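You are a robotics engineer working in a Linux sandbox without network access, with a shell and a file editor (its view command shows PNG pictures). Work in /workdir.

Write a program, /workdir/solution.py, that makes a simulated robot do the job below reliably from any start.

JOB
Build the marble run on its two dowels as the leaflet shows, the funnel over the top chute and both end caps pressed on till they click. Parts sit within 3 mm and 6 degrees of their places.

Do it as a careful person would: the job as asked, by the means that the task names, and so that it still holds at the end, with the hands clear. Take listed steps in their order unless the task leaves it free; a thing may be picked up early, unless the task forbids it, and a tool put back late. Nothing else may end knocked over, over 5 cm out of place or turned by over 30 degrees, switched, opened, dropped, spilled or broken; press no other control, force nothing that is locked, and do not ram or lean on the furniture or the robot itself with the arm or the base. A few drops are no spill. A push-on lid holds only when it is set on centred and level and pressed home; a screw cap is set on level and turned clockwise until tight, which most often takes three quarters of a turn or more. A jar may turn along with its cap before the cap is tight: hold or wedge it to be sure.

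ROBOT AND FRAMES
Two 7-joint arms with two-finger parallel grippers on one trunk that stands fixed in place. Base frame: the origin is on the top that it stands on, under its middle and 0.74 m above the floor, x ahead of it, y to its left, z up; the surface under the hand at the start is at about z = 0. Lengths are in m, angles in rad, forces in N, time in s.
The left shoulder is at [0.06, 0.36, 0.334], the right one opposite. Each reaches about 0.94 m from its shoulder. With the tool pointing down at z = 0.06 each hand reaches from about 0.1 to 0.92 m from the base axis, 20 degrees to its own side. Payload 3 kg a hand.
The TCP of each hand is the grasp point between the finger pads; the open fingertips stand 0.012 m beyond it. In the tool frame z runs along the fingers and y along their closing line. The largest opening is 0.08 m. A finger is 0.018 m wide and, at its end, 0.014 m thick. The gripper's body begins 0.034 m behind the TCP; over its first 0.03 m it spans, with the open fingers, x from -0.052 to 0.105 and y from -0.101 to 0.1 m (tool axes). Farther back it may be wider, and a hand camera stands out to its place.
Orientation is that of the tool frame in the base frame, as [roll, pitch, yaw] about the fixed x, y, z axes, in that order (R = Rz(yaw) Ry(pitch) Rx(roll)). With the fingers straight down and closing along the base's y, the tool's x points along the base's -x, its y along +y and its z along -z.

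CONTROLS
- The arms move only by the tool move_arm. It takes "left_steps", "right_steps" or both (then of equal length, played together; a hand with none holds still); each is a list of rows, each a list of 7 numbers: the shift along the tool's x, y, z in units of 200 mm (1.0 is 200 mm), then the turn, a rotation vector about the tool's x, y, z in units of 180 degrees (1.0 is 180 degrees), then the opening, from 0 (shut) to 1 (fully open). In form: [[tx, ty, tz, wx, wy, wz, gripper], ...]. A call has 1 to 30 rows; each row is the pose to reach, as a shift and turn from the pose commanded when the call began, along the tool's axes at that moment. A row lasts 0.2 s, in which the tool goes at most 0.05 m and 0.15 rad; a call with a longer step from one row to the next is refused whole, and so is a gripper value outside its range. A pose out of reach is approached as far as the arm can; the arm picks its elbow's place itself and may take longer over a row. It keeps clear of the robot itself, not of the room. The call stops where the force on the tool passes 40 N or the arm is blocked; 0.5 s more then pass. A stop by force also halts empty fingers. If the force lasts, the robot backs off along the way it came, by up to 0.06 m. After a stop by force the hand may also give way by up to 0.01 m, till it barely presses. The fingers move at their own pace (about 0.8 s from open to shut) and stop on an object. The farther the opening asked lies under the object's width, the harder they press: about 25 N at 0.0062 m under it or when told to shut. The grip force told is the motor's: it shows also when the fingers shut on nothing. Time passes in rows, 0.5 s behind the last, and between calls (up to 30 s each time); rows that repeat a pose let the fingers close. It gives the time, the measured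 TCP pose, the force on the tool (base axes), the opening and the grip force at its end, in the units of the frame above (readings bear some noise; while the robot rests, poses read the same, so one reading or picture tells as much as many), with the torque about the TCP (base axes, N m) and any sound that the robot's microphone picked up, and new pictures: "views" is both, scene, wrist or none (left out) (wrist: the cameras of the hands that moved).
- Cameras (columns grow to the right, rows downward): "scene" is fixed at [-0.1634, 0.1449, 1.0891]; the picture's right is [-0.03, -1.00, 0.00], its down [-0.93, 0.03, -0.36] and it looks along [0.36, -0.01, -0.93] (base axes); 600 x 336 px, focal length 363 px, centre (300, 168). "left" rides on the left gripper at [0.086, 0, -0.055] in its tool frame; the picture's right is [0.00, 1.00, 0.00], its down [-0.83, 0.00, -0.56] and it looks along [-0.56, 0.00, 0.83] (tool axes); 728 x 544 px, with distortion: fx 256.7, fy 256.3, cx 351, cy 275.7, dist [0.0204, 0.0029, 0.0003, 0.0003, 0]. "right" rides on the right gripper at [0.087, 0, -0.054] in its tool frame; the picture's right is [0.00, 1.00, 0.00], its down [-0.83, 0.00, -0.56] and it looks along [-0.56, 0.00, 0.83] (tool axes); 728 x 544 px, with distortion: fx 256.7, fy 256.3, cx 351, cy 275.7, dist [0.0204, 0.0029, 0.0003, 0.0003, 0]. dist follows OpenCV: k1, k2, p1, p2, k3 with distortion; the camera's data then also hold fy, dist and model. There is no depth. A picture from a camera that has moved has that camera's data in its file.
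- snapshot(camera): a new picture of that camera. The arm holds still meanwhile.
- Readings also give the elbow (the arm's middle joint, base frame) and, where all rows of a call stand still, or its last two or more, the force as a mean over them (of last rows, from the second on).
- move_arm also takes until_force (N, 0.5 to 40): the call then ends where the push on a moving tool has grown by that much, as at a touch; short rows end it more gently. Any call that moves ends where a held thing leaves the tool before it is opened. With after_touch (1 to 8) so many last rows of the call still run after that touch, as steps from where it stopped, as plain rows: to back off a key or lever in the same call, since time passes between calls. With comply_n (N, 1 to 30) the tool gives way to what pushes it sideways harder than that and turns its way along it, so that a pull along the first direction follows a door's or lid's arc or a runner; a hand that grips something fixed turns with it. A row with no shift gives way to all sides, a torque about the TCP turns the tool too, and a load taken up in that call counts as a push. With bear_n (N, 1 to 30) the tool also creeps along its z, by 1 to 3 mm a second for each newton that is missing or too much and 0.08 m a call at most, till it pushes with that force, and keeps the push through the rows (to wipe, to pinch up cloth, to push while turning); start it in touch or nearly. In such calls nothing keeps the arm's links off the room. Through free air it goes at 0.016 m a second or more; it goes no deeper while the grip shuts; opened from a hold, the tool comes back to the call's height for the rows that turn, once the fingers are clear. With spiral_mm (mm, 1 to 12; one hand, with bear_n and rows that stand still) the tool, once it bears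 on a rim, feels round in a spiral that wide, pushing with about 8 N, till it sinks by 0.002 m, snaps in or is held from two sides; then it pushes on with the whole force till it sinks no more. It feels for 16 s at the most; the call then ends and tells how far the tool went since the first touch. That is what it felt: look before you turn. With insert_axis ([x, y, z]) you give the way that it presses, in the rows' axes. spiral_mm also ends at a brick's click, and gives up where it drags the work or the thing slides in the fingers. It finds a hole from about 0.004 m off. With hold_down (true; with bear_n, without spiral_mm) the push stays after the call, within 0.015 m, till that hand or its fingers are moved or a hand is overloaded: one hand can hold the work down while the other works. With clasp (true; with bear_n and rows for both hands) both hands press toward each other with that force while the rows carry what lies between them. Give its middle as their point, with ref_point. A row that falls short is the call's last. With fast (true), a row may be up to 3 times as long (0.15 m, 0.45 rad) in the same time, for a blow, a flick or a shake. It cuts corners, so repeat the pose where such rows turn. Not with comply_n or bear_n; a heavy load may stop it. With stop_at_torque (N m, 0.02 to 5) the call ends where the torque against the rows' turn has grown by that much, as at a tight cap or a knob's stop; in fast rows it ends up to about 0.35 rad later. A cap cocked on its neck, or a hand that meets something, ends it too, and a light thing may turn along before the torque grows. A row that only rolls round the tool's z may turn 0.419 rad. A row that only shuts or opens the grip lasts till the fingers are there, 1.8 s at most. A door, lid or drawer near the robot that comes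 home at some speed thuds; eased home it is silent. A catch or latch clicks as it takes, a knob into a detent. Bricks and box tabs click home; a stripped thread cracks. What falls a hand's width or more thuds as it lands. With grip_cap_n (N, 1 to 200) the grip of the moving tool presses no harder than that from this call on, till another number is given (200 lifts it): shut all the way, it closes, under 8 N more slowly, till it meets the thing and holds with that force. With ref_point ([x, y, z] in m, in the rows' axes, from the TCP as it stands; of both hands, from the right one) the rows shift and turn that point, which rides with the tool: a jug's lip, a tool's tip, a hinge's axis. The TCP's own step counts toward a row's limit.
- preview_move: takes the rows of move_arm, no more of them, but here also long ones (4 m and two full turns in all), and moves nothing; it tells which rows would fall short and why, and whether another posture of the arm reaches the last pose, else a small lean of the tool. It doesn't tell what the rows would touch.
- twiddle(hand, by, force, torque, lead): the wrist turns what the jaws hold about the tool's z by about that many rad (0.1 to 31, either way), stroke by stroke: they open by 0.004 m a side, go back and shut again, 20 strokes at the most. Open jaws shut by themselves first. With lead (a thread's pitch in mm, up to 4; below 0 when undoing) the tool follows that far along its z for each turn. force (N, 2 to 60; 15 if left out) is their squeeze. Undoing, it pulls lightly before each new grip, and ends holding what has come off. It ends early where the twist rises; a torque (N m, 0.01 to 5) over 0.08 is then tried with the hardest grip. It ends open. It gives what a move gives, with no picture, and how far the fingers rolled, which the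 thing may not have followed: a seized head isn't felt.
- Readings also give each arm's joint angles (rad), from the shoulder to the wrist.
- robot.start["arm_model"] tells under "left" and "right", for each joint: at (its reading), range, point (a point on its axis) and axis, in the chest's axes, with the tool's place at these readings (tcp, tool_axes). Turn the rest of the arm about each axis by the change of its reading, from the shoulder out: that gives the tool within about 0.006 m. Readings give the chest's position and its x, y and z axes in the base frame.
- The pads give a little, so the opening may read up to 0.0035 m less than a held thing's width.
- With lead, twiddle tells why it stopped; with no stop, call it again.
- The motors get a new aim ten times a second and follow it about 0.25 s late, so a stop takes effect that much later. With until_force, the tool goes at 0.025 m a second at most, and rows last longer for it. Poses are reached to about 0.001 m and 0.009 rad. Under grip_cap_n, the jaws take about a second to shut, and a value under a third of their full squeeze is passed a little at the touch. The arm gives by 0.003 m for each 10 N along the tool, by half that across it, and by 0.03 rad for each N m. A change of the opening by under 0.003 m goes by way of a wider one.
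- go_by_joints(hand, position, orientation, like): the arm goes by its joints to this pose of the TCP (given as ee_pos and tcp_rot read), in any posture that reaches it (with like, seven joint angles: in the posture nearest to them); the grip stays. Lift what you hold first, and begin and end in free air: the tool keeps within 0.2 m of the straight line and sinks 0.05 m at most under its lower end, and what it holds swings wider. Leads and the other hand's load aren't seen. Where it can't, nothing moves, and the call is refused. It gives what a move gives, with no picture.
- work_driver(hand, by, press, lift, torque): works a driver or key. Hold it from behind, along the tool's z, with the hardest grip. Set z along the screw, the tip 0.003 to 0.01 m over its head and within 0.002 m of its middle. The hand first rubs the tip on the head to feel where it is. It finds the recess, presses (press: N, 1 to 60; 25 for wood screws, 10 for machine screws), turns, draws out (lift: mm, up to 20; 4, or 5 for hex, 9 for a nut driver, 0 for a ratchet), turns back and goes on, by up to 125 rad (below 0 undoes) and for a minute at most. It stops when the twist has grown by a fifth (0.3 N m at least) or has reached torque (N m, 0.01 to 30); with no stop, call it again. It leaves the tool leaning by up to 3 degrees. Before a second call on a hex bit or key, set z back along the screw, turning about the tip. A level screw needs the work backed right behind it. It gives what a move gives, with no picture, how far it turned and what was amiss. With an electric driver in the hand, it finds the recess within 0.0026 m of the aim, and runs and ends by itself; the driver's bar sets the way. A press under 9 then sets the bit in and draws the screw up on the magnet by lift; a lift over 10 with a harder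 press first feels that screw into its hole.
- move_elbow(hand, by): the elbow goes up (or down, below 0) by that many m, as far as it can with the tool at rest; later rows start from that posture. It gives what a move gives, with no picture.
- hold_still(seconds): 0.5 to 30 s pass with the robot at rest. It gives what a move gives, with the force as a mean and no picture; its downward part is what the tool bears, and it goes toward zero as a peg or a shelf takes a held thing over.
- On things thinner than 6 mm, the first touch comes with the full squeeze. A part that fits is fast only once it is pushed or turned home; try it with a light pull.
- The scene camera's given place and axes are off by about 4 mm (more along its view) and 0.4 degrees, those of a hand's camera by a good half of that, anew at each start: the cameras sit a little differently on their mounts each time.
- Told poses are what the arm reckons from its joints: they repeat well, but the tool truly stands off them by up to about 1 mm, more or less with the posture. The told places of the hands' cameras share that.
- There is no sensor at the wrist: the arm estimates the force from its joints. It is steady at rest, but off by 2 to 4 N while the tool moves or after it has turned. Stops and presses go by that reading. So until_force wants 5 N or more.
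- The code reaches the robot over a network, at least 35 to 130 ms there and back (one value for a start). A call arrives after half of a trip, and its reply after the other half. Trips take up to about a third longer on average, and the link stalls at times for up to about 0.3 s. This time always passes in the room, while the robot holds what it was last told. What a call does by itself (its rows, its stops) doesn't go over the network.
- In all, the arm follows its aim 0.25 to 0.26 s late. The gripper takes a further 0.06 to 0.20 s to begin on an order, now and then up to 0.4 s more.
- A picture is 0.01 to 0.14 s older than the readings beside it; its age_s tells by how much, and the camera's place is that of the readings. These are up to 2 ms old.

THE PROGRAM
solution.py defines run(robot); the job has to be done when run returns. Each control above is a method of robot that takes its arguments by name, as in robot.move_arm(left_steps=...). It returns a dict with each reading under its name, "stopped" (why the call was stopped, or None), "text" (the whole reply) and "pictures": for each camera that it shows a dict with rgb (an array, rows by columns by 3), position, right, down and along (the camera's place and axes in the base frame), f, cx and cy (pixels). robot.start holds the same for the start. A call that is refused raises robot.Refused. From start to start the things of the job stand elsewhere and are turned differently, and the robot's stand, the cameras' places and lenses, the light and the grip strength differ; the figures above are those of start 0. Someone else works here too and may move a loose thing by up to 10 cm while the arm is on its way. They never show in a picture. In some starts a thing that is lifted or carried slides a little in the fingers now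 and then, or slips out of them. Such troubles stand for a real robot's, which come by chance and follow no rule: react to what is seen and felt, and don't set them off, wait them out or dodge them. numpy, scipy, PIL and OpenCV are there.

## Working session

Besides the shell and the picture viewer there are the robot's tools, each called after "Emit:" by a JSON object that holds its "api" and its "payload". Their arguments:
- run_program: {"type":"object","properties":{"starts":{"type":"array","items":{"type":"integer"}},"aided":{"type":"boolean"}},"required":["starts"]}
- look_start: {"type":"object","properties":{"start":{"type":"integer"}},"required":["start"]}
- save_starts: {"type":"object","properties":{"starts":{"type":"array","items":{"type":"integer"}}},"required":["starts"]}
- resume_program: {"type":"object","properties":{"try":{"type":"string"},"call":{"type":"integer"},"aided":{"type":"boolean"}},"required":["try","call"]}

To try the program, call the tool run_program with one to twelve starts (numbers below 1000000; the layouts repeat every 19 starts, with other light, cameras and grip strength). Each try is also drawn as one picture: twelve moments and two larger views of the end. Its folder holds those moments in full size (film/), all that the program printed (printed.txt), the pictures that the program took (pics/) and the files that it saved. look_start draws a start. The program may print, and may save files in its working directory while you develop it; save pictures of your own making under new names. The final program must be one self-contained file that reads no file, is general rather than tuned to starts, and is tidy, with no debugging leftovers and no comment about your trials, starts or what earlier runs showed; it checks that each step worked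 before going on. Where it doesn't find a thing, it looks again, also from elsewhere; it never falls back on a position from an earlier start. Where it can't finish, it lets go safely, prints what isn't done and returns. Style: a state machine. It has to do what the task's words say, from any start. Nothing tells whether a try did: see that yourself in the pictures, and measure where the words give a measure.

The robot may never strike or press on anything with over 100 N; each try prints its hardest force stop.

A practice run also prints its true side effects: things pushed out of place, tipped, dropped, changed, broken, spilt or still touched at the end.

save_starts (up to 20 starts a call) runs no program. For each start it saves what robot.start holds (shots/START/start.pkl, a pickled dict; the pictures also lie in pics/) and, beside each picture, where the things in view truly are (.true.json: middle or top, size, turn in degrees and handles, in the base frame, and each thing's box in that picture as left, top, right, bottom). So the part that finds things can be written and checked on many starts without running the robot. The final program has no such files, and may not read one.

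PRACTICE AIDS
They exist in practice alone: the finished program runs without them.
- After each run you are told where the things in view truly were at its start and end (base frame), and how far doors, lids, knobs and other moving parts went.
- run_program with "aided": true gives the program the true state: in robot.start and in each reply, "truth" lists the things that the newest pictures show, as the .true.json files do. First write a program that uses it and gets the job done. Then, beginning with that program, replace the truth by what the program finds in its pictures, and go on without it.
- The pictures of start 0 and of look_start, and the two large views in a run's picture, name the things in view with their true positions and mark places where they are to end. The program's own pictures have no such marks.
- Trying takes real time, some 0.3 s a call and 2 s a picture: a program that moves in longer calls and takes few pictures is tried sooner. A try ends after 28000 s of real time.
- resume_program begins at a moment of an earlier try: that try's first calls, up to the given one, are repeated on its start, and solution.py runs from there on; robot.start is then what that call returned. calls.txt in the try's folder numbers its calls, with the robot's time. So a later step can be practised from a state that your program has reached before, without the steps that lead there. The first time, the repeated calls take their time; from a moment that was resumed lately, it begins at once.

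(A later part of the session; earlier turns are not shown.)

```bash
cd /workdir/dev; cat src/90_machine.py
```

```text
# ------------------------------------------------------------------ the state machine

# From where each hand looks over the table: x, y (m), yaw and pitch (degrees).
LOOKOUTS = {"right": [(0.48, 0.06, 190, -15), (0.29, 0.10, 200, -25), (0.22, -0.05, 180, -20), (0.44, -0.06, 290, -10),
                      (0.31, -0.18, 250, -25), (0.44, -0.18, 170, -25), (0.50, -0.38, 180, -12), (0.37, -0.38, 150, -25)],
            "left": [(0.30, 0.66, 200, -25), (0.46, 0.63, 180, -20), (0.36, 0.50, 180, -28), (0.49, 0.40, 170, -15),
                     (0.47, 0.20, 120, -10), (0.37, 0.28, 70, -5), (0.29, 0.16, 180, -25)]}
HOVER = 22              # mm over its entry at which a part is sized up
TIP_ZONE = box_skin((-7, -7, -20), (7, 7, 4), 14)
RETRY_SHIFTS = np.array([0 * X, 0 * X, X, -X, 0 * X, Y, -Y, 0 * X]) * 1.5 * MM
DETOUR, AWKWARD, HOPELESS = 4, 12, 40       # costs of plans
PATIENCE = 9            # troubles borne in one step


class Builder:
    """Each state is a method that returns the next state."""

    def __init__(self, robot):
        self.robot = robot
        self.arms = [Arm(robot, "left"), Arm(robot, "right")]
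        self.arm = self.base = self.clutter = self.plan = self.hold = self.first_sight = None
        self.loose, self.doubted = [], []
        self.final = self.offered = False
        self.done = self.surveys = self.setbacks = self.misses = 0

    @property
    def step(self):
        return LEAFLET[self.done]

    @property
    def stack(self):
        return built(self.base, self.done)

    def other(self, arm):
        return self.arms[arm is self.arms[0]]

    def relief(self, arm, without, done, loose):
        parts = [self.base, *built(self.base, done), *loose]
        return Relief(np.vstack([self.clutter, robot_points(tuple(self.arms), arm and self.other(arm)),
                                 *(part.skin for part in parts if part is not without)]), self.base)

    def begin(self):
        for self.arm in self.arms:       # back from under the window sill
            self.arm.move(shifted(self.arm.aim, min(0.5 - self.arm.aim[0, 3], 0) * X))
        return self.survey

    def engage(self, arm):
        """Make one arm the working one and get the other out of its way."""
        self.arm = self.other(arm)
        self.arm.park()
        self.arm = arm

    def survey(self):
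        views, shift = [], turn(2.4 * self.surveys * Z) @ X * [0.015, 0.04, 0] * (self.surveys > 0)
        self.surveys += 1
        for arm in sorted(self.arms, key=lambda arm: arm.parked):
            self.engage(arm)
            arm.opening = FULL_OPENING
            spots = [pose(shift + [x, y, TRAVEL_Z], tool_down(yaw * DEG, pitch * DEG))
                     for x, y, yaw, pitch in LOOKOUTS[arm.side]]
            own = []
            for spot in spots:
                with suppress(Trouble):     # the other pictures will do
                    own.append(arm.look(arm.sweep([spot]) if own else arm.way_to(spot)))
                arm.straighten()
            if self.base is None:
                calibrate(arm, own)
            views += own
        return self.take_stock(views)

    def find_base(self, views):
        bases = [fit(guess, best_views(guess, views, 8), loose_leeway(guess), riders=built(guess, self.done))
                 for guess in guess_base(views) + [self.base] * bool(self.base)]
        for part in bases: note("found", part)  # dev
        base = max(bases, key=lambda base: base.score, default=Part(BASE, None))
        if base.score < FAIR:
            raise Trouble("the base is not to be seen")
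        self.base = base

    def take_stock(self, views):
        self.find_base(views)
        if self.surveys == 1: self.done = max([0] + [n + 1 for n in range(11) if self.seated(n, views).score > 0.42])  # dev
        placed = self.offered and self.seated(self.done, views).score > FAIR
        note("seated", self.seated(self.done, views))  # dev
        stack, self.loose = built(self.base, self.done + placed), []
        for shape, count in Counter(step.shape for step in LEAFLET[len(stack):]).items():
            self.loose += find(shape, count, views, stack, self.doubted)
        kit = [self.base, *stack, *self.loose]
        self.clutter = np.vstack([apart_from(map_clutter([view.without(kit) for view in views]), kit), *map_leaflets(views)])
        for part in self.loose: note("found", part)  # dev
        return self.secure if placed else self.choose

    def seated(self, number, views):
        """One step's part as the views show it at its place."""
        *below, part = built(self.base, number + 1)
        spread = leeway((0.7, 0.7, 1.5), (0.3, 0.3, 4 * (part.shape is FUNNEL)))
        return rated(part, best_views(part, views, 8), spread, [self.base, *below, *self.stack[number + 1:]])

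    def around(self, part):
        """What may hide a part."""
        return [other for other in [MAST_PLATE, self.base, *self.stack, *self.loose] if other is not part]

    def direct(self, part, done, loose):
        """The best plan that takes a part straight to its place at some step, among some loose parts."""
        return cheapest(best_plan(arm, part, self.relief(arm, part, done, loose), goals_on_base(self.base, LEAFLET[done]))
                        for arm in self.arms)

    def detour(self, part, loose):
        """The best plan that sets a part down in the open; its cost counts the way on from there."""
        def prospect(moved):
            more_upright = moved.pose[2, 2] > part.pose[2, 2] + 0.5
            return min(self.direct(moved, self.turns_of(part)[0], others).cost, HOPELESS if more_upright else np.inf)

        others = [other for other in loose if other is not part]
        goals = goals_on_table(part.shape, self.relief(None, part, self.done, loose), prospect)
        return cheapest(best_plan(arm, part, self.relief(arm, part, self.done, loose), goals) for arm in self.arms)

    def turns_of(self, part):
        """The steps still to come that can use a part."""
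        return [number for number, step in enumerate(LEAFLET) if number >= self.done and step.shape is part.shape]

    def outlook(self, first, wanted):
        """What it will cost to use the other parts of a kind if one of them is used now."""
        others = [part for part in self.loose if part not in wanted]
        return min(sum(min(self.direct(part, number, [*order[count:], *others]).cost, HOPELESS)
                       for count, (part, number) in enumerate(zip(order, self.turns_of(first)[1:])))
                   for order in itertools.permutations(part for part in wanted if part is not first))

    def fetch_early(self):
        """A plan that brings out a part which the growing run would shut in."""
        for part in self.loose:
            if part.shape is not CHUTE:
                later = self.direct(part, self.turns_of(part)[0], []).cost
                plan = later > AWKWARD and self.detour(part, self.loose)
                if plan and plan.cost < later - DETOUR:
                    return plan

    def clear_way(self, wanted):
        """A plan that takes away a neighbour which is in the hand's way."""
        wish = cheapest(self.direct(part, self.done, []) or self.detour(part, []) for part in wanted)
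        if wish:
            hand = apply(wish.pick, np.vstack([HAND, fingers(wish.grasp.opening)]))
            return cheapest(self.detour(part, self.loose) for part in self.loose if part is not wish.part
                            and Relief(part.skin, self.base).clearance(hand, sideways=True) < 6 * MM)

    def choose(self):
        wanted = [part for part in self.loose if part.shape is self.step.shape]
        if not wanted:
            raise Trouble(f"no {self.step.shape.name} is to be seen")
        direct = min((self.direct(part, self.done, self.loose) for part in wanted),
                     key=lambda plan: plan.cost + (0.9 * self.outlook(plan.part, wanted) if plan else 0))
        plan = self.step.shape is CHUTE and self.fetch_early()
        if not plan and direct.cost > AWKWARD:
            plan = cheapest(self.detour(part, self.loose) for part in ([direct.part] if direct else wanted))
            plan = plan.cost < direct.cost - DETOUR and plan
        plan = plan or direct or self.clear_way(wanted)
        if not plan:
            raise Trouble(f"no way to take the {self.step.shape.name}")
        self.plan, self.final = plan, plan is direct
        note("STEP", self.done, "" if self.final else "DETOUR", self.plan)  # dev
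        return self.approach

    def approach(self):
        plan, arm, part = self.plan, self.plan.arm, self.plan.part
        self.engage(arm)
        arm.opening = max(plan.grasp.opening + 20 * MM, 48 * MM)
        arm.follow(arm.way_to(at_height(plan.pick, TRAVEL_Z)))
        arm.straighten()
        if not arm.can_follow(arm.line(plan.pick, 0.025) + arm.line(arm.aim, 0.025, plan.pick)):
            arm.refused.append(plan.pick)
            raise Trouble(f"the {arm.side} arm can't get at the {part.shape.name} that way", self.choose)
        view = arm.look(arm.line(at_height(plan.pick, max(plan.pick[2, 3] + 0.05, 0.1))))
        seen = refound(Part(part.shape, plan.source), [view], loose_leeway(part, height=0.7), self.around(part))
        note("close", seen, (seen.middle - plan.part.middle) / MM)  # dev
        if seen.score < FAIR or norm(seen.middle - part.middle) > 7 * MM:
            self.doubted.append(part)
            raise Trouble(f"the {part.shape.name} is not where it was seen")
        change = seen.pose @ inverse(plan.source)
        plan.pick = at_height(pose(apply(change, plan.pick[:3, 3]), turn(rotvec(change[:3, :3]) * Z) @ plan.pick[:3, :3]),
                              plan.pick[2, 3])
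        part.pose = plan.source = seen.pose
        return self.take

    def take(self):
        plan, arm, grasp = self.plan, self.arm, self.plan.grasp
        arm.opening = grasp.opening
        arm.move(shifted(plan.pick, 0.028 * Z), step=0.015, rest=3)
        if arm.lower(plan.pick, 0.004) > 4 * MM:
            arm.refused.append(plan.pick)
            raise Trouble(f"the fingers met something on their way round the {grasp.shape.name}")
        note("at pick", (arm.pose - plan.pick)[:3, 3] / MM, arm.width / MM)  # dev
        arm.opening = 0
        view = arm.look()
        note("grip", arm.width / MM, arm.force)  # dev
        if not arm.holding or abs(arm.width - grasp.width + MM) > 3.5 * MM:
            raise Trouble(f"the fingers missed the {grasp.shape.name}")
        off = inverse(plan.source @ grasp.pose) @ arm.pose      # the pads centre and square the part
        part = pinched(grasp.shape, nudged(grasp.pose, np.r_[off[:3, 3] * [1, 0, 1], rotvec(off[:3, :3]) * Y]), view)
        note("pinched", part)  # dev
        self.hold, self.first_sight = replace(grasp, pose=inverse(part.pose) @ view.tool), (part, view)
        arm.move(shifted(arm.aim, 0.03 * Z), step=0.008)
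        return self.carry if self.final else self.set_down

    def check_hold(self):
        if not self.arm.holding:
            raise Trouble(f"the {self.hold.shape.name} has slipped")

    def in_hand(self, view):
        """The held part as a picture shows it."""
        self.check_hold()
        part = followed(*self.first_sight, view)
        change = self.hold.pose @ inverse(view.tool) @ part.pose  # dev
        note("in hand", part, change[:3, 3] / MM, rotvec(change[:3, :3]) / DEG, self.arm.width / MM)  # dev
        if part.score < SEEN:
            raise Trouble(f"the {part.shape.name} sits awry in the fingers", self.put_aside)
        self.hold = replace(self.hold, pose=inverse(part.pose) @ view.tool)
        return part

    def retarget(self, goals):
        """Change the goal if another suits the part much better as it sits in the fingers. Tells whether any does."""
        plan, arm = self.plan, self.arm
        (ends, costs, twists), = rate_goals(arm, [self.hold], self.relief(arm, plan.part, self.done, self.loose), goals)
        costs += 0.3 * np.abs(twists - arm.chain.twist(arm.aim)) + DETOUR * (np.abs(ends - plan.goal).max((1, 2)) > 0.05)
        note("retarget", costs.min(initial=np.inf))  # dev
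        if costs.min(initial=np.inf) == np.inf:
            return False
        plan.goal = ends[costs.argmin()]
        return True

    def put_aside(self):
        """Free the hand at the nearest good place."""
        plan, self.final = self.plan, False
        relief = self.relief(None, plan.part, self.done, self.loose)
        plan.goals = goals_on_table(plan.part.shape, relief, lambda part: 5 * (1 - part.pose[2, 2]))
        if not self.retarget(plan.goals):
            plan.goal = plan.pick @ inverse(self.hold.pose)
        self.lay_down()
        return self.survey

    def set_down(self):
        plan, arm = self.plan, self.arm
        self.in_hand(arm.look(arm.way_to(at_height(plan.goal @ self.hold.pose, TRAVEL_Z))))
        if not self.retarget(plan.goals):
            return self.put_aside
        part = settled(Part(plan.part.shape, plan.goal))
        view = self.lay_down()
        part = refound(part, [view], loose_leeway(part, height=0.7), self.around(plan.part))
        note("set down", part)  # dev
        if part.score < SOUND:
            return self.survey
        self.loose[self.loose.index(plan.part)] = part
        return self.choose

    def lay_down(self):
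        """Leave the held part at its goal on the table. Gives a picture from just above it."""
        arm, down = self.arm, self.plan.goal @ self.hold.pose
        arm.follow(arm.way_to(shifted(down, 0.03 * Z)))
        self.check_hold()
        arm.lower(down, 0.003)
        self.let_go()
        return arm.look(arm.line(shifted(arm.aim, 0.07 * Z), 0.015))

    def let_go(self):
        grasp = self.plan.grasp
        self.arm.grip(grasp.opening + max(self.arm.width - grasp.width, 0))
        self.hold = None

    def tool_at(self, height):
        """The tool's pose that has the held part over its place at a height."""
        place = shifted(self.base.pose @ self.step.at(height), RETRY_SHIFTS[self.misses % len(RETRY_SHIFTS)])
        if self.step.shape.round:
            place = pose(place[:3, 3], self.plan.goal[:3, :3])
        return place @ self.hold.pose

    def vantages(self, over):
        """Two poses near the one over the part's place that together show best where the dowels' tips are."""
        if self.step.shape is CUP:
            return [over]
        arm, (part, view) = self.arm, self.first_sight
        poses = np.array([shifted(over, (x, y, 0.02)) for x, y in itertools.product(np.linspace(-0.12, 0.12, 5), repeat=2)])
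        costs = pose_costs(arm, poses, 0, self.relief(arm, self.plan.part, self.done, self.loose), 0)
        costs[np.abs(arm.chain.twist(poses) - arm.chain.twist(over)) > 1] = np.inf
        doubts = 0.02 * (costs + costs[:, None])
        for tip in apply(self.base.pose, self.step.tips):
            sights = apply(inverse(view.tool), view.camera[:3, 3]) @ poses[:, :3, :3].transpose(0, 2, 1) + poses[:, :3, 3] - tip
            shares = np.array([view.sees(apply(view.tool @ inverse(T), tip + TIP_ZONE), [part]).mean() for T in poses])
            known = (np.eye(3) - np.einsum("ni,nj->nij", unit(sights), unit(sights))) \
                * (shares ** 3 / (0.2 + 2 * norm(sights)) ** 2)[:, None, None]
            doubts += np.trace(inverse(known + known[:, None] + np.diag([0.1, 0.1, 1]))[..., :2, :2], axis1=2, axis2=3)
        note("vantages", doubts.min(), (poses[list(np.unravel_index(doubts.argmin(), doubts.shape))] - over)[:, :2, 3].ravel() / MM)  # dev
        return poses[list(np.unravel_index(doubts.argmin(), doubts.shape))] if costs.min() < np.inf else [over]

    def carry(self):
        arm, step = self.arm, self.step
        over, self.offered = self.tool_at(step.entries[0] + HOVER), True
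        views = [arm.look(arm.line(T) if count else arm.way_to(T)) for count, T in enumerate(self.vantages(over))]
        part = self.in_hand(views[-1])
        if not self.retarget(goals_on_base(self.base, step)):
            raise Trouble(f"the {step.shape.name} can't go to its place as it is held", self.put_aside)
        if np.abs(self.tool_at(step.entries[0] + HOVER) - over).max() > 0.2:
            raise Trouble(f"the {step.shape.name} has to come in another way", self.carry)
        tip = step.tips.mean(0)
        views = [view.without([Part(part.shape, view.tool @ inverse(self.hold.pose))]) for view in views]
        base = fit(Part(BASE, at_height(self.base.pose, 0), hinge=pose(tip)), views,
                   leeway((3, 3, 0.2), (0.15, 0.15, 1)), self.stack)
        note("base", base, (base.pose - self.base.pose)[:3, 3] / MM)  # dev
        if base.score < FAIR:
            raise Trouble("the base is not where it was", self.trace_base)
        level = turn(heading(base.pose[:3, 0]) * Z)
        self.base = Part(BASE, pose(apply(base.pose, tip) - level @ tip, level))
        note("level", self.base)  # dev
        return self.insert

    def trace_base(self):
        """With the part in hand, look for the base along the aisle."""
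        arm = self.arm
        spots = [arm.upright(np.array([x, self.base.middle[1] + y, TRAVEL_Z]), twist) for x, y, twist in
                 ((AISLE[0], -0.2, 0), (AISLE[1], -0.12, 0), (AISLE[0], -0.04, 0), (AISLE[1], 0.04, 0), (AISLE[0], 0.12, 0), (AISLE[1], 0.2, 0))]
        self.find_base([arm.look(arm.way_to(arm.in_aisle(spot))) for spot in spots])
        return self.carry

    def insert(self):
        arm, step = self.arm, self.step
        arm.move(self.tool_at(step.entries[0] + HOVER), rest=1)
        arm.sounds = ""
        for entry in step.entries:
            depth = min(7, entry - step.seat + 1)
            arm.move(self.tool_at(entry + 10), step=0.012)
            arm.move(self.tool_at(entry + 4), step=0.006, rest=3)
            short = arm.lower(self.tool_at(entry - depth), 0.0015)
            note("entry", short / MM, (arm.pose - arm.aim)[:3, 3] / MM, arm.force)  # dev
            if step.shape is CHUTE:     # it would sooner turn in the fingers than push back
                tilt = self.in_hand(arm.look()).pose[2, 0]
                short += abs(tilt) * SPAN / 2
            if short > 0.55 * depth * MM:
                raise Trouble(f"the {step.shape.name} did not go on")
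        short = arm.lower(self.tool_at(step.release), 0.005)
        note("down", short / MM, (arm.pose - self.tool_at(step.release))[:3, 3] / MM, arm.force)  # dev
        if short > 4 * MM:
            raise Trouble(f"the {step.shape.name} stuck on its way down")
        self.let_go()
        return self.verify

    def verify(self):
        arm, views = self.arm, []
        for spot in (shifted(arm.aim, 0.04 * Z), arm.in_aisle(arm.aim)):
            views.append(arm.look(arm.way_to(spot) if views else arm.line(spot)))
            note("verify", self.seated(self.done, views[-1:]))  # dev
            if self.seated(self.done, views[-1:]).score > FAIR:
                return self.secure
        raise Trouble(f"the {self.step.shape.name} is not to be seen at its place")

    def secure(self):
        return self.press if self.step.shape is CAP else self.advance

    def advance(self):
        self.loose = [part for part in self.loose if part is not self.plan.part]
        self.done += 1
        self.setbacks, self.misses, self.offered = 0, 0, False
        for arm in self.arms:
            arm.sounds, arm.refused = "", []
        return self.choose if self.done < len(LEAFLET) else self.finish

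    def press(self):
        """Push the cap home with the shut fingertips, which can't pull it off again."""
        arm = self.plan.arm
        self.engage(arm)
        home = apply(self.base.pose @ self.step.at(self.step.seat), (CAP.high[2] + FINGER[:, 2].max()) * Z)
        over = arm.upright(home + 0.03 * Z, arm.chain.twist(self.plan.goal @ self.plan.grasp.pose))
        arm.opening = 0
        arm.follow(arm.way_to(over))
        for depth in range(-6, 24, 2):
            arm.move(pose(home - depth * MM * Z, over[:3, :3]), step=0.006 if depth < -4 else 0.001, rest=2)
            note("press", depth, (arm.pose[:3, 3] - home) / MM, arm.force)  # dev
            if arm.force[2] > (14 if arm.clicked else 30):
                break
        arm.move(over, step=0.005)
        arm.grip(FULL_OPENING / 2)
        if not arm.clicked:
            raise Trouble("the end cap did not click")
        return self.advance

    def recover(self):
        """Get clear after a trouble; then try again with what is held, or look round."""
        arm = self.arm
        arm.grip(arm.opening)       # shut fingers close on nothing if the part is gone
        if arm.opening == 0 and not (arm.holding and self.hold):
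            self.let_go()
        arm.move(at_height(arm.aim, TRAVEL_Z), step=0.01 if self.hold else 0.02)
        arm.follow(arm.sweep(arm.way_to_aisle()))
        arm.straighten()
        if not self.hold:
            return self.survey
        self.misses += self.final
        return self.carry if self.final and self.misses % 4 else self.put_aside

    def finish(self):
        self.arm.park()
        print("The marble run is built.")

    def give_up(self):
        for act in [self.put_aside, self.let_go] * bool(self.hold) + [self.arm.park]:
            with suppress(Trouble, self.robot.Refused):
                act()
        print("Not done:", ", ".join(step.shape.name for step in LEAFLET[self.done:]))


def run(robot):
    builder = Builder(robot)
    state = builder.begin
    while state:
        try:
            state = state()
        except (Trouble, robot.Refused) as trouble:
            print("Trouble:", trouble.args[0])
            builder.setbacks += 1
            state = builder.give_up if builder.setbacks > PATIENCE else (*trouble.args[1:], builder.recover)[0]
```

```bash
cd /workdir/dev; cat dv.py notes.py rec.py; cat tr.sh seg.sh two.sh; ls /workdir/runs | tail -30; ls cache
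```

```text
# dev helpers on top of the real code
import glob,pickle,time,os
_here=os.path.dirname(os.path.abspath(__file__))
for _f in sorted(glob.glob(_here+'/src/*.py')): exec(compile(open(_f).read(),_f,'exec'))
exec(open(_here+'/notes.py').read())
import lg
np.set_printoptions(precision=2,suppress=True,linewidth=200)
class FakeArm(Arm):
    def __init__(s,side,start=None):
        s.side=side; s.mount=np.eye(4); s.reply=start
        if start: s.chain=Chain(start,side); s.aim=s.pose
def mkview(p,r,arm):
    arm.reply=r; return View(p,arm)
def load_views(d,first=1):
    P=lg.pics(d); st=P[0][3]; arms={s:FakeArm(s,st) for s in ('left','right')}; vs=[]; L=lg.load(d)
    for i,c,p,r in P:
        if i>=first and c!='scene':
            j=i
            while c+'_ee_pos' not in L[j][2]: j-=1
            v=mkview(lg.rgb(p),L[j][2],arms[c]); v.call=i; vs.append(v)
    return vs,arms,st
def show(v,parts,P=None,half=None,out=400,others=(),gain=1.3,draw=True):
    if P is None: P=parts[0].middle
    if half is None: half=norm(parts[0].shape.high-parts[0].shape.low)*0.6
    e=v.camera[:3,3]; z=P-e; dist=norm(z); z=z/dist; x=unit(np.cross(z,Z)); y=np.cross(z,x)
    g=(np.arange(out)+0.5)/out*2-1
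    uv=v.project(P+half*(g[None,:,None]*x+g[:,None,None]*y)).astype(np.float32)
    im=np.clip(cv2.remap(v.rgb[:,:,::-1].copy(),uv,None,cv2.INTER_CUBIC)*gain,0,255).astype(np.uint8)
    for p in parts if draw else ():
        q=v.edges(p,others,np.eye(4))[:,:3]-e; s=dist/(q@z)
        for u,w in np.c_[(q@x*s/half+1)/2*out-.5,(q@y*s/half+1)/2*out-.5]:
            if abs(u)<1e4 and abs(w)<1e4: cv2.circle(im,(int(round(u*16)),int(round(w*16))),16,(255,0,255) if p.shape.colour in('green','teal') else (0,255,0),-1,cv2.LINE_AA,4)
    return im
def grid(ims,n,name='/tmp/a.png'):
    ims=list(ims)
    while len(ims)%n: ims.append(ims[0]*0)
    cv2.imwrite(name,np.vstack([np.hstack(ims[k:k+n]) for k in range(0,len(ims),n)]))
def label(im,t):
    cv2.putText(im,t,(3,14),0,0.45,(0,0,0),3); cv2.putText(im,t,(3,14),0,0.45,(0,255,255),1); return im
def desc(p):
    e=Rotation.from_matrix(p.pose[:3,:3]).as_euler('xyz')/DEG
    return f"{p.shape.name:13s} {np.round(p.pose[:3,3]/MM,1)} {np.round(e,1)} {p.score:.2f}"
def views005():
    out=pickle.load(open(_here+'/../runs/005_start0/views.pkl','rb')); x=np.load(_here+'/fix005.npy'); a=FakeArm('right'); a.mount=nudged(np.eye(4),x[:6])
    vs=[mkview(r['pictures']['right'],r,a) for n,r in out]
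    for v,e in zip(vs,x[6:].reshape(-1,6)): v.told=pose(v.told[:3,3]+e[:3],turn(e[3:])@v.told[:3,:3])
    return vs
def rundir(k): return glob.glob(f'{_here}/../runs/0[01][089]_start{k+19}')[0]
def truth_of(d):
    out={}
    for n,kw,r in lg.load(d):
        for t in r.get('truth') or []:
            if 'centre' in t: out.setdefault((t['name'],tuple(t['centre'])),t)
    return list(out.values())
def layout(k):
    f=f'{_here}/layouts.pkl'
    if not os.path.exists(f):
        import json
        L=[]
        for j in range(19):
            T={(t['name'],tuple(t['centre'])):t for t in truth_of(rundir(j))}
            L.append(list(T.values()))
        pickle.dump(L,open(f,'wb'))
    return pickle.load(open(f,'rb'))[k%19]
KIND={'catch cup':CUP,'short spacer':SHORT,'medium spacer':MEDIUM,'long spacer':LONG,'marble chute':CHUTE,'marble funnel':FUNNEL,'red end cap':CAP,'marble run base':BASE}
def true_part(t):
    s=KIND[t['name']]; R=turn(t['yaw']*DEG*Z)@turn(t['tilt']*DEG*Y*(-1 if s is CHUTE else 1))
    return Part(s,pose(np.array(t['centre'])-R@s.middle,R))
def true_parts(k): return [true_part(t) for t in layout(k) if t['name'] in KIND]
def survey_views(k):
    vs,arms,st=load_views(rundir(k)); M=pickle.load(open(_here+'/mounts.pkl','rb'))
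    for s,a in arms.items(): a.mount=M.get((k,s),np.eye(4))
    return vs,arms,st
def why(b,part=None):
    step=b.step; shape=step.shape
    for part in [part] if part else [p for p in b.loose if p.shape is shape]:
      for arm in b.arms:
        rel=b.relief(arm,part); turns=spins(15) if shape.round else [np.eye(4)]; o=''
        for G,c in grasps(shape):
            P=[lifted_off(T,part) for s in turns for T in [part.pose@s@G] if T[2,2]<-.45 and abs(T[2,1])<.4]
            if not P: continue
            Q=b.base.pose@step.at(step.release)@np.array(turns)@G; op=grip_opening(shape)
            o+=f"\n  {tool_text(G)}: pick {pose_costs(arm,np.array(P),op,rel,0).min():.1f} ({max(rel.clearance(apply(T,HAND)) for T in P)*1000:.0f},{max(rel.clearance(apply(T,fingers(op)),0) for T in P)*1000:.0f}) place {pose_costs(arm,Q,op,rel,-.002).min():.1f} ({max(rel.clearance(apply(T,HAND)) for T in Q)*1000:.0f})"
        print(arm.side,desc(part),o)
def relief_pic(rel):
    H=rel.grown[::-1,::-1,0]; im=cv2.applyColorMap(np.clip(H*2000+10,0,255).astype(np.uint8),cv2.COLORMAP_TURBO); im[H==0]=0; return im
def sub(f,a,b):
    s=open(f).read(); assert s.count(a)==1,(f,a,s.count(a)); open(f,'w').write(s.replace(a,b,1))
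SHAPES=[BASE,CHUTE,FUNNEL,CUP,CAP,SHORT,MEDIUM,LONG]
class R_: pass
def new_survey_dir(k):
    for d in sorted(glob.glob(f'{_here}/../runs/*_start*')):
        n,s=os.path.basename(d).split('_start')
        if int(n)>=12 and s.isdigit() and int(s)%19==k and len(glob.glob(d+'/pics/*.png'))>=18: return d
def offline(k,fresh=False):
    """a Builder with the true parts of a layout and the mapped clutter"""
    f=f'{_here}/cache/clutter{k}.pkl'; os.makedirs(_here+'/cache',exist_ok=True); tp=true_parts(k)
    if fresh or not os.path.exists(f):
        vs,arms,st=any_survey(k)
        low=map_clutter(vs); leaf=np.vstack(map_leaflets(vs)); fun=find(FUNNEL,1,vs); st=dict(st); st['pictures']={}
        pickle.dump((low,leaf,st,[p.pose for p in fun]),open(f,'wb'))
    low,leaf,st,fun=pickle.load(open(f,'rb'))
    r=R_(); r.start=st; b=Builder(r); b.base=[p for p in tp if p.shape is BASE][0]; b.loose=[]
    for p in tp:
        if p.shape is FUNNEL and fun: p.pose=fun[0]
        if p.shape is not BASE and not any(norm(p.middle-o.middle)<.005 for o in b.loose): b.loose.append(p)
    b.clutter=np.vstack([apart_from(low,tp),leaf]); return b
def dir_survey(d):
    vs,arms,st=load_views(d); f=d+'/mounts.pkl'
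    if not os.path.exists(f):
        for a in arms.values(): calibrate(a,[v for v in vs[:15] if v.arm is a])
        pickle.dump({s:a.mount for s,a in arms.items()},open(f,'wb'))
    for s,m in pickle.load(open(f,'rb')).items(): arms[s].mount=m
    return vs,arms,st
def any_survey(k):
    d=new_survey_dir(k)
    if not d: return survey_views(k)
    vs,arms,st=dir_survey(d); return vs[:15],arms,st
def pic_at(d,call):
    for i,c,p,r in lg.pics(f'{_here}/../runs/{d}'):
        if i==call and c!='scene': return label(cv2.imread(p['file']),f'{d} {call}')
def view_at(d,call):
    d=f'{_here}/../runs/{d}'; L=lg.load(d); f=d+'/mounts2.pkl'; P=[x for x in lg.pics(d) if x[1]!='scene' and x[0]>0]; arms={s:FakeArm(s,L[0][2]) for s in('left','right')}
    if not os.path.exists(f):
        vs=[mkview(lg.rgb(p),r,arms[c]) for i,c,p,r in P[:15]]
        for a in arms.values(): calibrate(a,[v for v in vs if v.arm is a])
        pickle.dump({s:a.mount for s,a in arms.items()},open(f,'wb'))
    for s,m in pickle.load(open(f,'rb')).items(): arms[s].mount=m
    out=[]
    for i,c,p,r in P:
        if (i in call if hasattr(call,'__iter__') else i==call):
            v=mkview(lg.rgb(p),r,arms[c]); v.call=i; v.truth=[true_part(t) for t in r.get('truth') or [] if t['name'] in KIND]; out.append(v)
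    return out if hasattr(call,'__iter__') else out[0]
def track(d,name,a,b):
    L=lg.load(f'{_here}/../runs/{d}')
    for i in range(a,b+1):
        n,kw,r=L[i]
        s='left' if 'left_steps' in kw else 'right'
        if n!='move_arm': continue
        T=pose(r[s+'_ee_pos'],Rotation.from_euler('xyz',r[s+'_tcp_rot']).as_matrix()); c=[t for t in r.get('truth') or [] if name in t['name']]
        t=min(c,key=lambda t:norm(t['centre']-T[:3,3])) if c else None
        print(i,r['time_s'],np.round(T[:3,3]*1000,1),r[s+'_force'],'w',r[s+'_gripper_width'],r[s+'_gripper_force'],t and (np.round(np.array(t['centre'])*1000).tolist(),t['yaw'],t['tilt'],np.round(apply(inverse(T),t['centre'])*1000,1).tolist()),r.get('heard',''))
def explain(arm,T,op,rel):
    o=f'fing {rel.clearance(apply(T,fingers(op)),True)/MM:3.0f} hand {rel.clearance(apply(T,HAND))/MM:3.0f}'; q=None
    for share in (1,.6,.3,0):
        t=shifted(T,share*max(TRAVEL_Z-T[2,3],0)*Z); q,ok=arm.chain.solve(t[None],q); L=arm.chain.links(q)[0]
        fi=min(cdist(L[-5:],L[:8]).min()-0.05,cdist(apply(t,HAND[::30]),L[:8]).min())
        if share in (0,1): o+=f' | {"ok" if ok[0] else "NO"} {np.round(q[0],2)} self {fi/MM:.0f} link {rel.clearance((L[-7:,None]+LINK_SKIN).reshape(-1,3))/MM:.0f}'
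    return o
def offline(k,fresh=False):
    """a Builder as it is after the first survey of a layout"""
    f=f'{_here}/cache/stock{k}.pkl'; r=R_()
    if fresh or not os.path.exists(f):
        d=glob.glob(f'{_here}/../runs/01[78]_start{k+38}')[0]; vs,arms,st=dir_survey(d); st=dict(st); st['pictures']={}
        r.start=st; b=Builder(r); b.take_stock(vs[:15])
        pickle.dump((st,b.clutter,[(SHAPES.index(p.shape),p.pose,p.score) for p in [b.base,*b.loose]]),open(f,'wb'))
    r.start,clutter,parts=pickle.load(open(f,'rb')); b=Builder(r); b.clutter=clutter
    b.base,*b.loose=[Part(SHAPES[i],T,s) for i,T,s in parts]; return b
def inhand_set(run):
    for d,call,i,T,t,vd,mount in pickle.load(open(f'{_here}/cache/inhand{run}.pkl','rb')):
        v=View.__new__(View); v.__dict__.update(vd); v.arm=FakeArm('left'); v.arm.mount=mount; v.name=f'{d[9:]}:{call}'; v.clear[:]=0; v.mask_hand()
        yield v,Part(SHAPES[i],T),t
def cal_set():
    for f in sorted(glob.glob(_here+'/cache/cal_*.pkl')):
        for s,(m,mean,ds) in pickle.load(open(f,'rb')).items():
            a=FakeArm(s); vs=[]
            for d in ds:
                v=View.__new__(View); v.__dict__.update(d); v.arm=a; v.rgb=mean; vs.append(v)
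            yield f.split('cal_')[1][:-4],a,vs,m
def survey_at(d,end,done,n=15):
    """a Builder and the views of the survey that ended at a call"""
    d=f'{_here}/../runs/{d}'; L=lg.load(d); P=[x for x in lg.pics(d) if x[1]!='scene' and x[0]>0]; r=R_(); r.start=L[0][2]; b=Builder(r); arms={a.side:a for a in b.arms}
    f=d+'/mounts2.pkl'
    if not os.path.exists(f):
        vs=[mkview(lg.rgb(dict(p)),r,arms[c]) for i,c,p,r in P[:15]]
        for a in arms.values(): calibrate(a,[v for v in vs if v.arm is a])
        pickle.dump({s:a.mount for s,a in arms.items()},open(f,'wb'))
    for s,m in pickle.load(open(f,'rb')).items(): arms[s].mount=m
    vs=[]; T={}
    for i,c,p,r in [x for x in P if x[0]<=end][-n:]:
        v=mkview(lg.rgb(p),r,arms[c]); v.call=i; vs.append(v)
        for t in r.get('truth') or []:
            if t['name'] in KIND: T[t['name'],tuple(t['centre'])]=t
    b.truth=[dict(t,centre=np.array(t['centre'])) for t in T.values()]; b.n=end; b.done=done; b.surveys=2; globals()['REC']=b
    return b,vs


# ---- development notes
_KIND = {'catch cup': CUP, 'short spacer': SHORT, 'medium spacer': MEDIUM, 'long spacer': LONG, 'marble chute': CHUTE, 'marble funnel': FUNNEL, 'red end cap': CAP, 'marble run base': BASE}
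REC = None
def tool_text(T):
    yaw = heading(T[:3, 1]) + np.pi / 2
    return f"{np.round(T[:3, 3] / MM).astype(int)} yaw {yaw / DEG % 360:.0f} pitch {-rotvec(tool_down(yaw).T @ T[:3, :3])[1] / DEG:.0f}"
def _say(a):
    if isinstance(a, Part):
        e = Rotation.from_matrix(a.pose[:3, :3]).as_euler('xyz') / DEG
        s = f"{a.shape.name} {np.round(a.middle / MM, 1)} {np.round(e, 1)} sc {a.score:.2f}"
        T = [t for t in (REC and REC.truth or []) if _KIND.get(t['name']) is a.shape]
        if T:
            t = min(T, key=lambda t: norm(t['centre'] - a.middle)); s += f" <err {np.round((a.middle - t['centre']) / MM, 1)} y{t['yaw']:.0f} t{t['tilt']}>"
        return s
    if isinstance(a, Plan):
        return f"{a.arm.side} {a.part.shape.name} cost {a.cost:.1f} w{a.grasp.width / MM:.0f} pick {tool_text(a.pick)} grasp {tool_text(inverse(a.source) @ a.pick)} to {tool_text(a.goal @ inverse(a.source) @ a.pick)}"
    return f"{a:.2f}" if isinstance(a, float) else str(a)
def note(*a): print(f"[{REC.n if REC else ''}]", *map(_say, a), flush=True)


# ---- development recorder
import pickle as _pk, time as _time
class _Rec:
    def __init__(s, r):
        s._r = r; s.start = r.start; s.Refused = r.Refused; s._f = open('log.pkl', 'wb'); s.n = 0
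        s._put('start', {}, r.start); s.truth = r.start.get('truth')
    def _put(s, name, kw, rep):
        d = dict(rep); d['pictures'] = {k: {a: b for a, b in v.items() if a != 'rgb'} for k, v in rep.get('pictures', {}).items()}
        _pk.dump((name, kw, d), s._f); s._f.flush()
    def __getattr__(s, name):
        def call(**kw):
            s.n += 1
            try: rep = getattr(s._r, name)(**kw)
            except s._r.Refused as e:
                s._put(name, kw, {'refused': str(e)}); print(f'  [{s.n}] REFUSED', name, e); raise
            s._put(name, kw, rep); s.truth = rep.get('truth') or s.truth
            extra = [l for l in rep['text'].split('\n') if not l.startswith(('left_', 'right_', 'chest', 'time_s', 'left joints', 'right joints', 'stops so far', 'taken'))]
            if extra: print(f'  [{s.n}]', name, ' | '.join(extra)[:260])
            return rep
        return call
_run = run
def run(robot):
    global REC
    np.set_printoptions(precision=1, suppress=True, linewidth=200)
    REC = _Rec(robot); t = _time.time()
    try: _run(REC)
    except Exception:
        import traceback, sys; traceback.print_exc(limit=-3, file=sys.stdout)
    finally:
        print('real', round(_time.time() - t), 'cpu', round(_time.process_time())); print(' ' * 2500)
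#!/bin/bash
# tr.sh run-prefix [lines before] : troubles and outcome
for d in /workdir/runs/$1*; do echo "== $(basename $d)"; grep -v -E '^ *$|slid\?|\] found|every row|\] seated' $d/printed.txt | grep -E -B${2:-0} --no-group-separator "^Trouble|^Not done|^The marble|Error|^real" | cut -c1-${W:-170}; done
#!/bin/bash
# seg.sh rundir from to
grep -v -E '^ *$|slid\?|\] found|every row|\] seated|\] level' /workdir/runs/$1/printed.txt | awk -v a=$2 -v b=$3 '{if (match($0,/^ *\[[0-9]+\]/)) {s=substr($0,RSTART,RLENGTH); gsub(/[^0-9]/,"",s); n=s+0} if(n>=a&&n<=b) print}' | sed 's/the force on the tool changed by as much as was asked.*/TOUCH/; s/; the commanded pose is now the measured one//' | cut -c1-${W:-200}
#!/bin/bash
export OMP_NUM_THREADS=1 OPENBLAS_NUM_THREADS=1; s=$1; shift; n=$(( ($#+1)/2 ))
(python $s "${@:1:$n}" > /tmp/o1 2>&1 & python $s "${@:$((n+1))}" > /tmp/o2 2>&1; wait); cat /tmp/o1 /tmp/o2
017_start39
017_start40
017_start41
017_start42
017_start43
017_start44
017_start45
017_start46
017_start47
018_start48
018_start49
018_start50
018_start51
018_start52
018_start53
018_start54
018_start55
018_start56
019_start57
019_start58
019_start59
019_start60
019_start64
019_start65
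019_start66
019_start67
019_start68
019_start72
019_start73
019_start74
cal_017_start38.pkl
cal_017_start39.pkl
cal_017_start40.pkl
cal_017_start41.pkl
cal_017_start42.pkl
cal_017_start43.pkl
cal_017_start44.pkl
cal_017_start45.pkl
cal_017_start46.pkl
cal_017_start47.pkl
cal_018_start48.pkl
cal_018_start49.pkl
cal_018_start50.pkl
cal_018_start51.pkl
cal_018_start52.pkl
cal_018_start53.pkl
cal_018_start54.pkl
cal_018_start55.pkl
cal_018_start56.pkl
cal_019_start57.pkl
cal_019_start58.pkl
cal_019_start59.pkl
cal_019_start60.pkl
cal_019_start64.pkl
cal_019_start65.pkl
cal_019_start66.pkl
cal_019_start67.pkl
cal_019_start68.pkl
cal_019_start72.pkl
cal_019_start73.pkl
cal_019_start74.pkl
clutter0.pkl
clutter1.pkl
clutter10.pkl
clutter12.pkl
clutter13.pkl
clutter14.pkl
clutter15.pkl
clutter16.pkl
clutter17.pkl
clutter18.pkl
clutter2.pkl
clutter3.pkl
clutter4.pkl
clutter5.pkl
clutter6.pkl
clutter7.pkl
clutter8.pkl
clutter9.pkl
inhand017.pkl
mounts_new.pkl
sift_only.pkl
stock0.pkl
stock1.pkl
stock10.pkl
stock11.pkl
stock12.pkl
stock13.pkl
stock14.pkl
stock15.pkl
stock16.pkl
stock17.pkl
stock18.pkl
stock2.pkl
stock3.pkl
stock4.pkl
stock5.pkl
stock6.pkl
stock7.pkl
stock8.pkl
stock9.pkl
```

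```bash
cd /workdir/dev; cat t11.py t29.py; df -h /workdir | tail -1
```

```text
import dv
from dv import *
import sys
dv.note=lambda *a:None
for k in map(int,sys.argv[1:]):
    b=offline(k); o=f'{k:2d}'; t=time.time(); n=0
    try:
      while b.done<13 and n<22:
        b.choose(); p=b.plan; b.loose.remove(p.part); n+=1
        if b.final: b.done+=1; o+=f' {p.part.shape.name[:2]}{p.arm.side[0].upper()}{p.cost:.0f}'
        else: b.loose.append(settled(Part(p.part.shape,p.goal))); o+=f' [{p.part.shape.name[:2]}{p.arm.side[0].upper()}{p.cost:.0f}>{p.goal[0,3]*1000:.0f},{p.goal[1,3]*1000:.0f}]'
    except Trouble as e: o+=' FAIL '+str(e)
    print(o,f'{time.time()-t:.0f}s',flush=True)
from dv import *
import sys,dv
old=Sheet.peaks
Sheet.peaks=lambda s,a,b,c,n,apart=11: old(s,a,b,c,100,apart)
for d in sys.argv[1:]:
    d=os.path.basename(d); L=[x[0] for x in lg.pics('../runs/'+d) if x[1]!='scene' and x[0]>0]; b,vs=survey_at(d,L[14],0)
    ends=np.vstack([apply(true_part(t).pose,np.array([(0,0,14),(220,0,-10)])*MM) for t in b.truth if 'chute' in t['name']]); o=d
    for col in ('wood',None):
        H=find_holes(vs,range(10,80,4),col); D=cdist(ends,H); o+=f' {len(H)} {np.where(D.min(1)<9*MM,D.argmin(1),-1)}'
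    print(o,flush=True)
/dev/vda        252G  3.7G   78G   5% /
```

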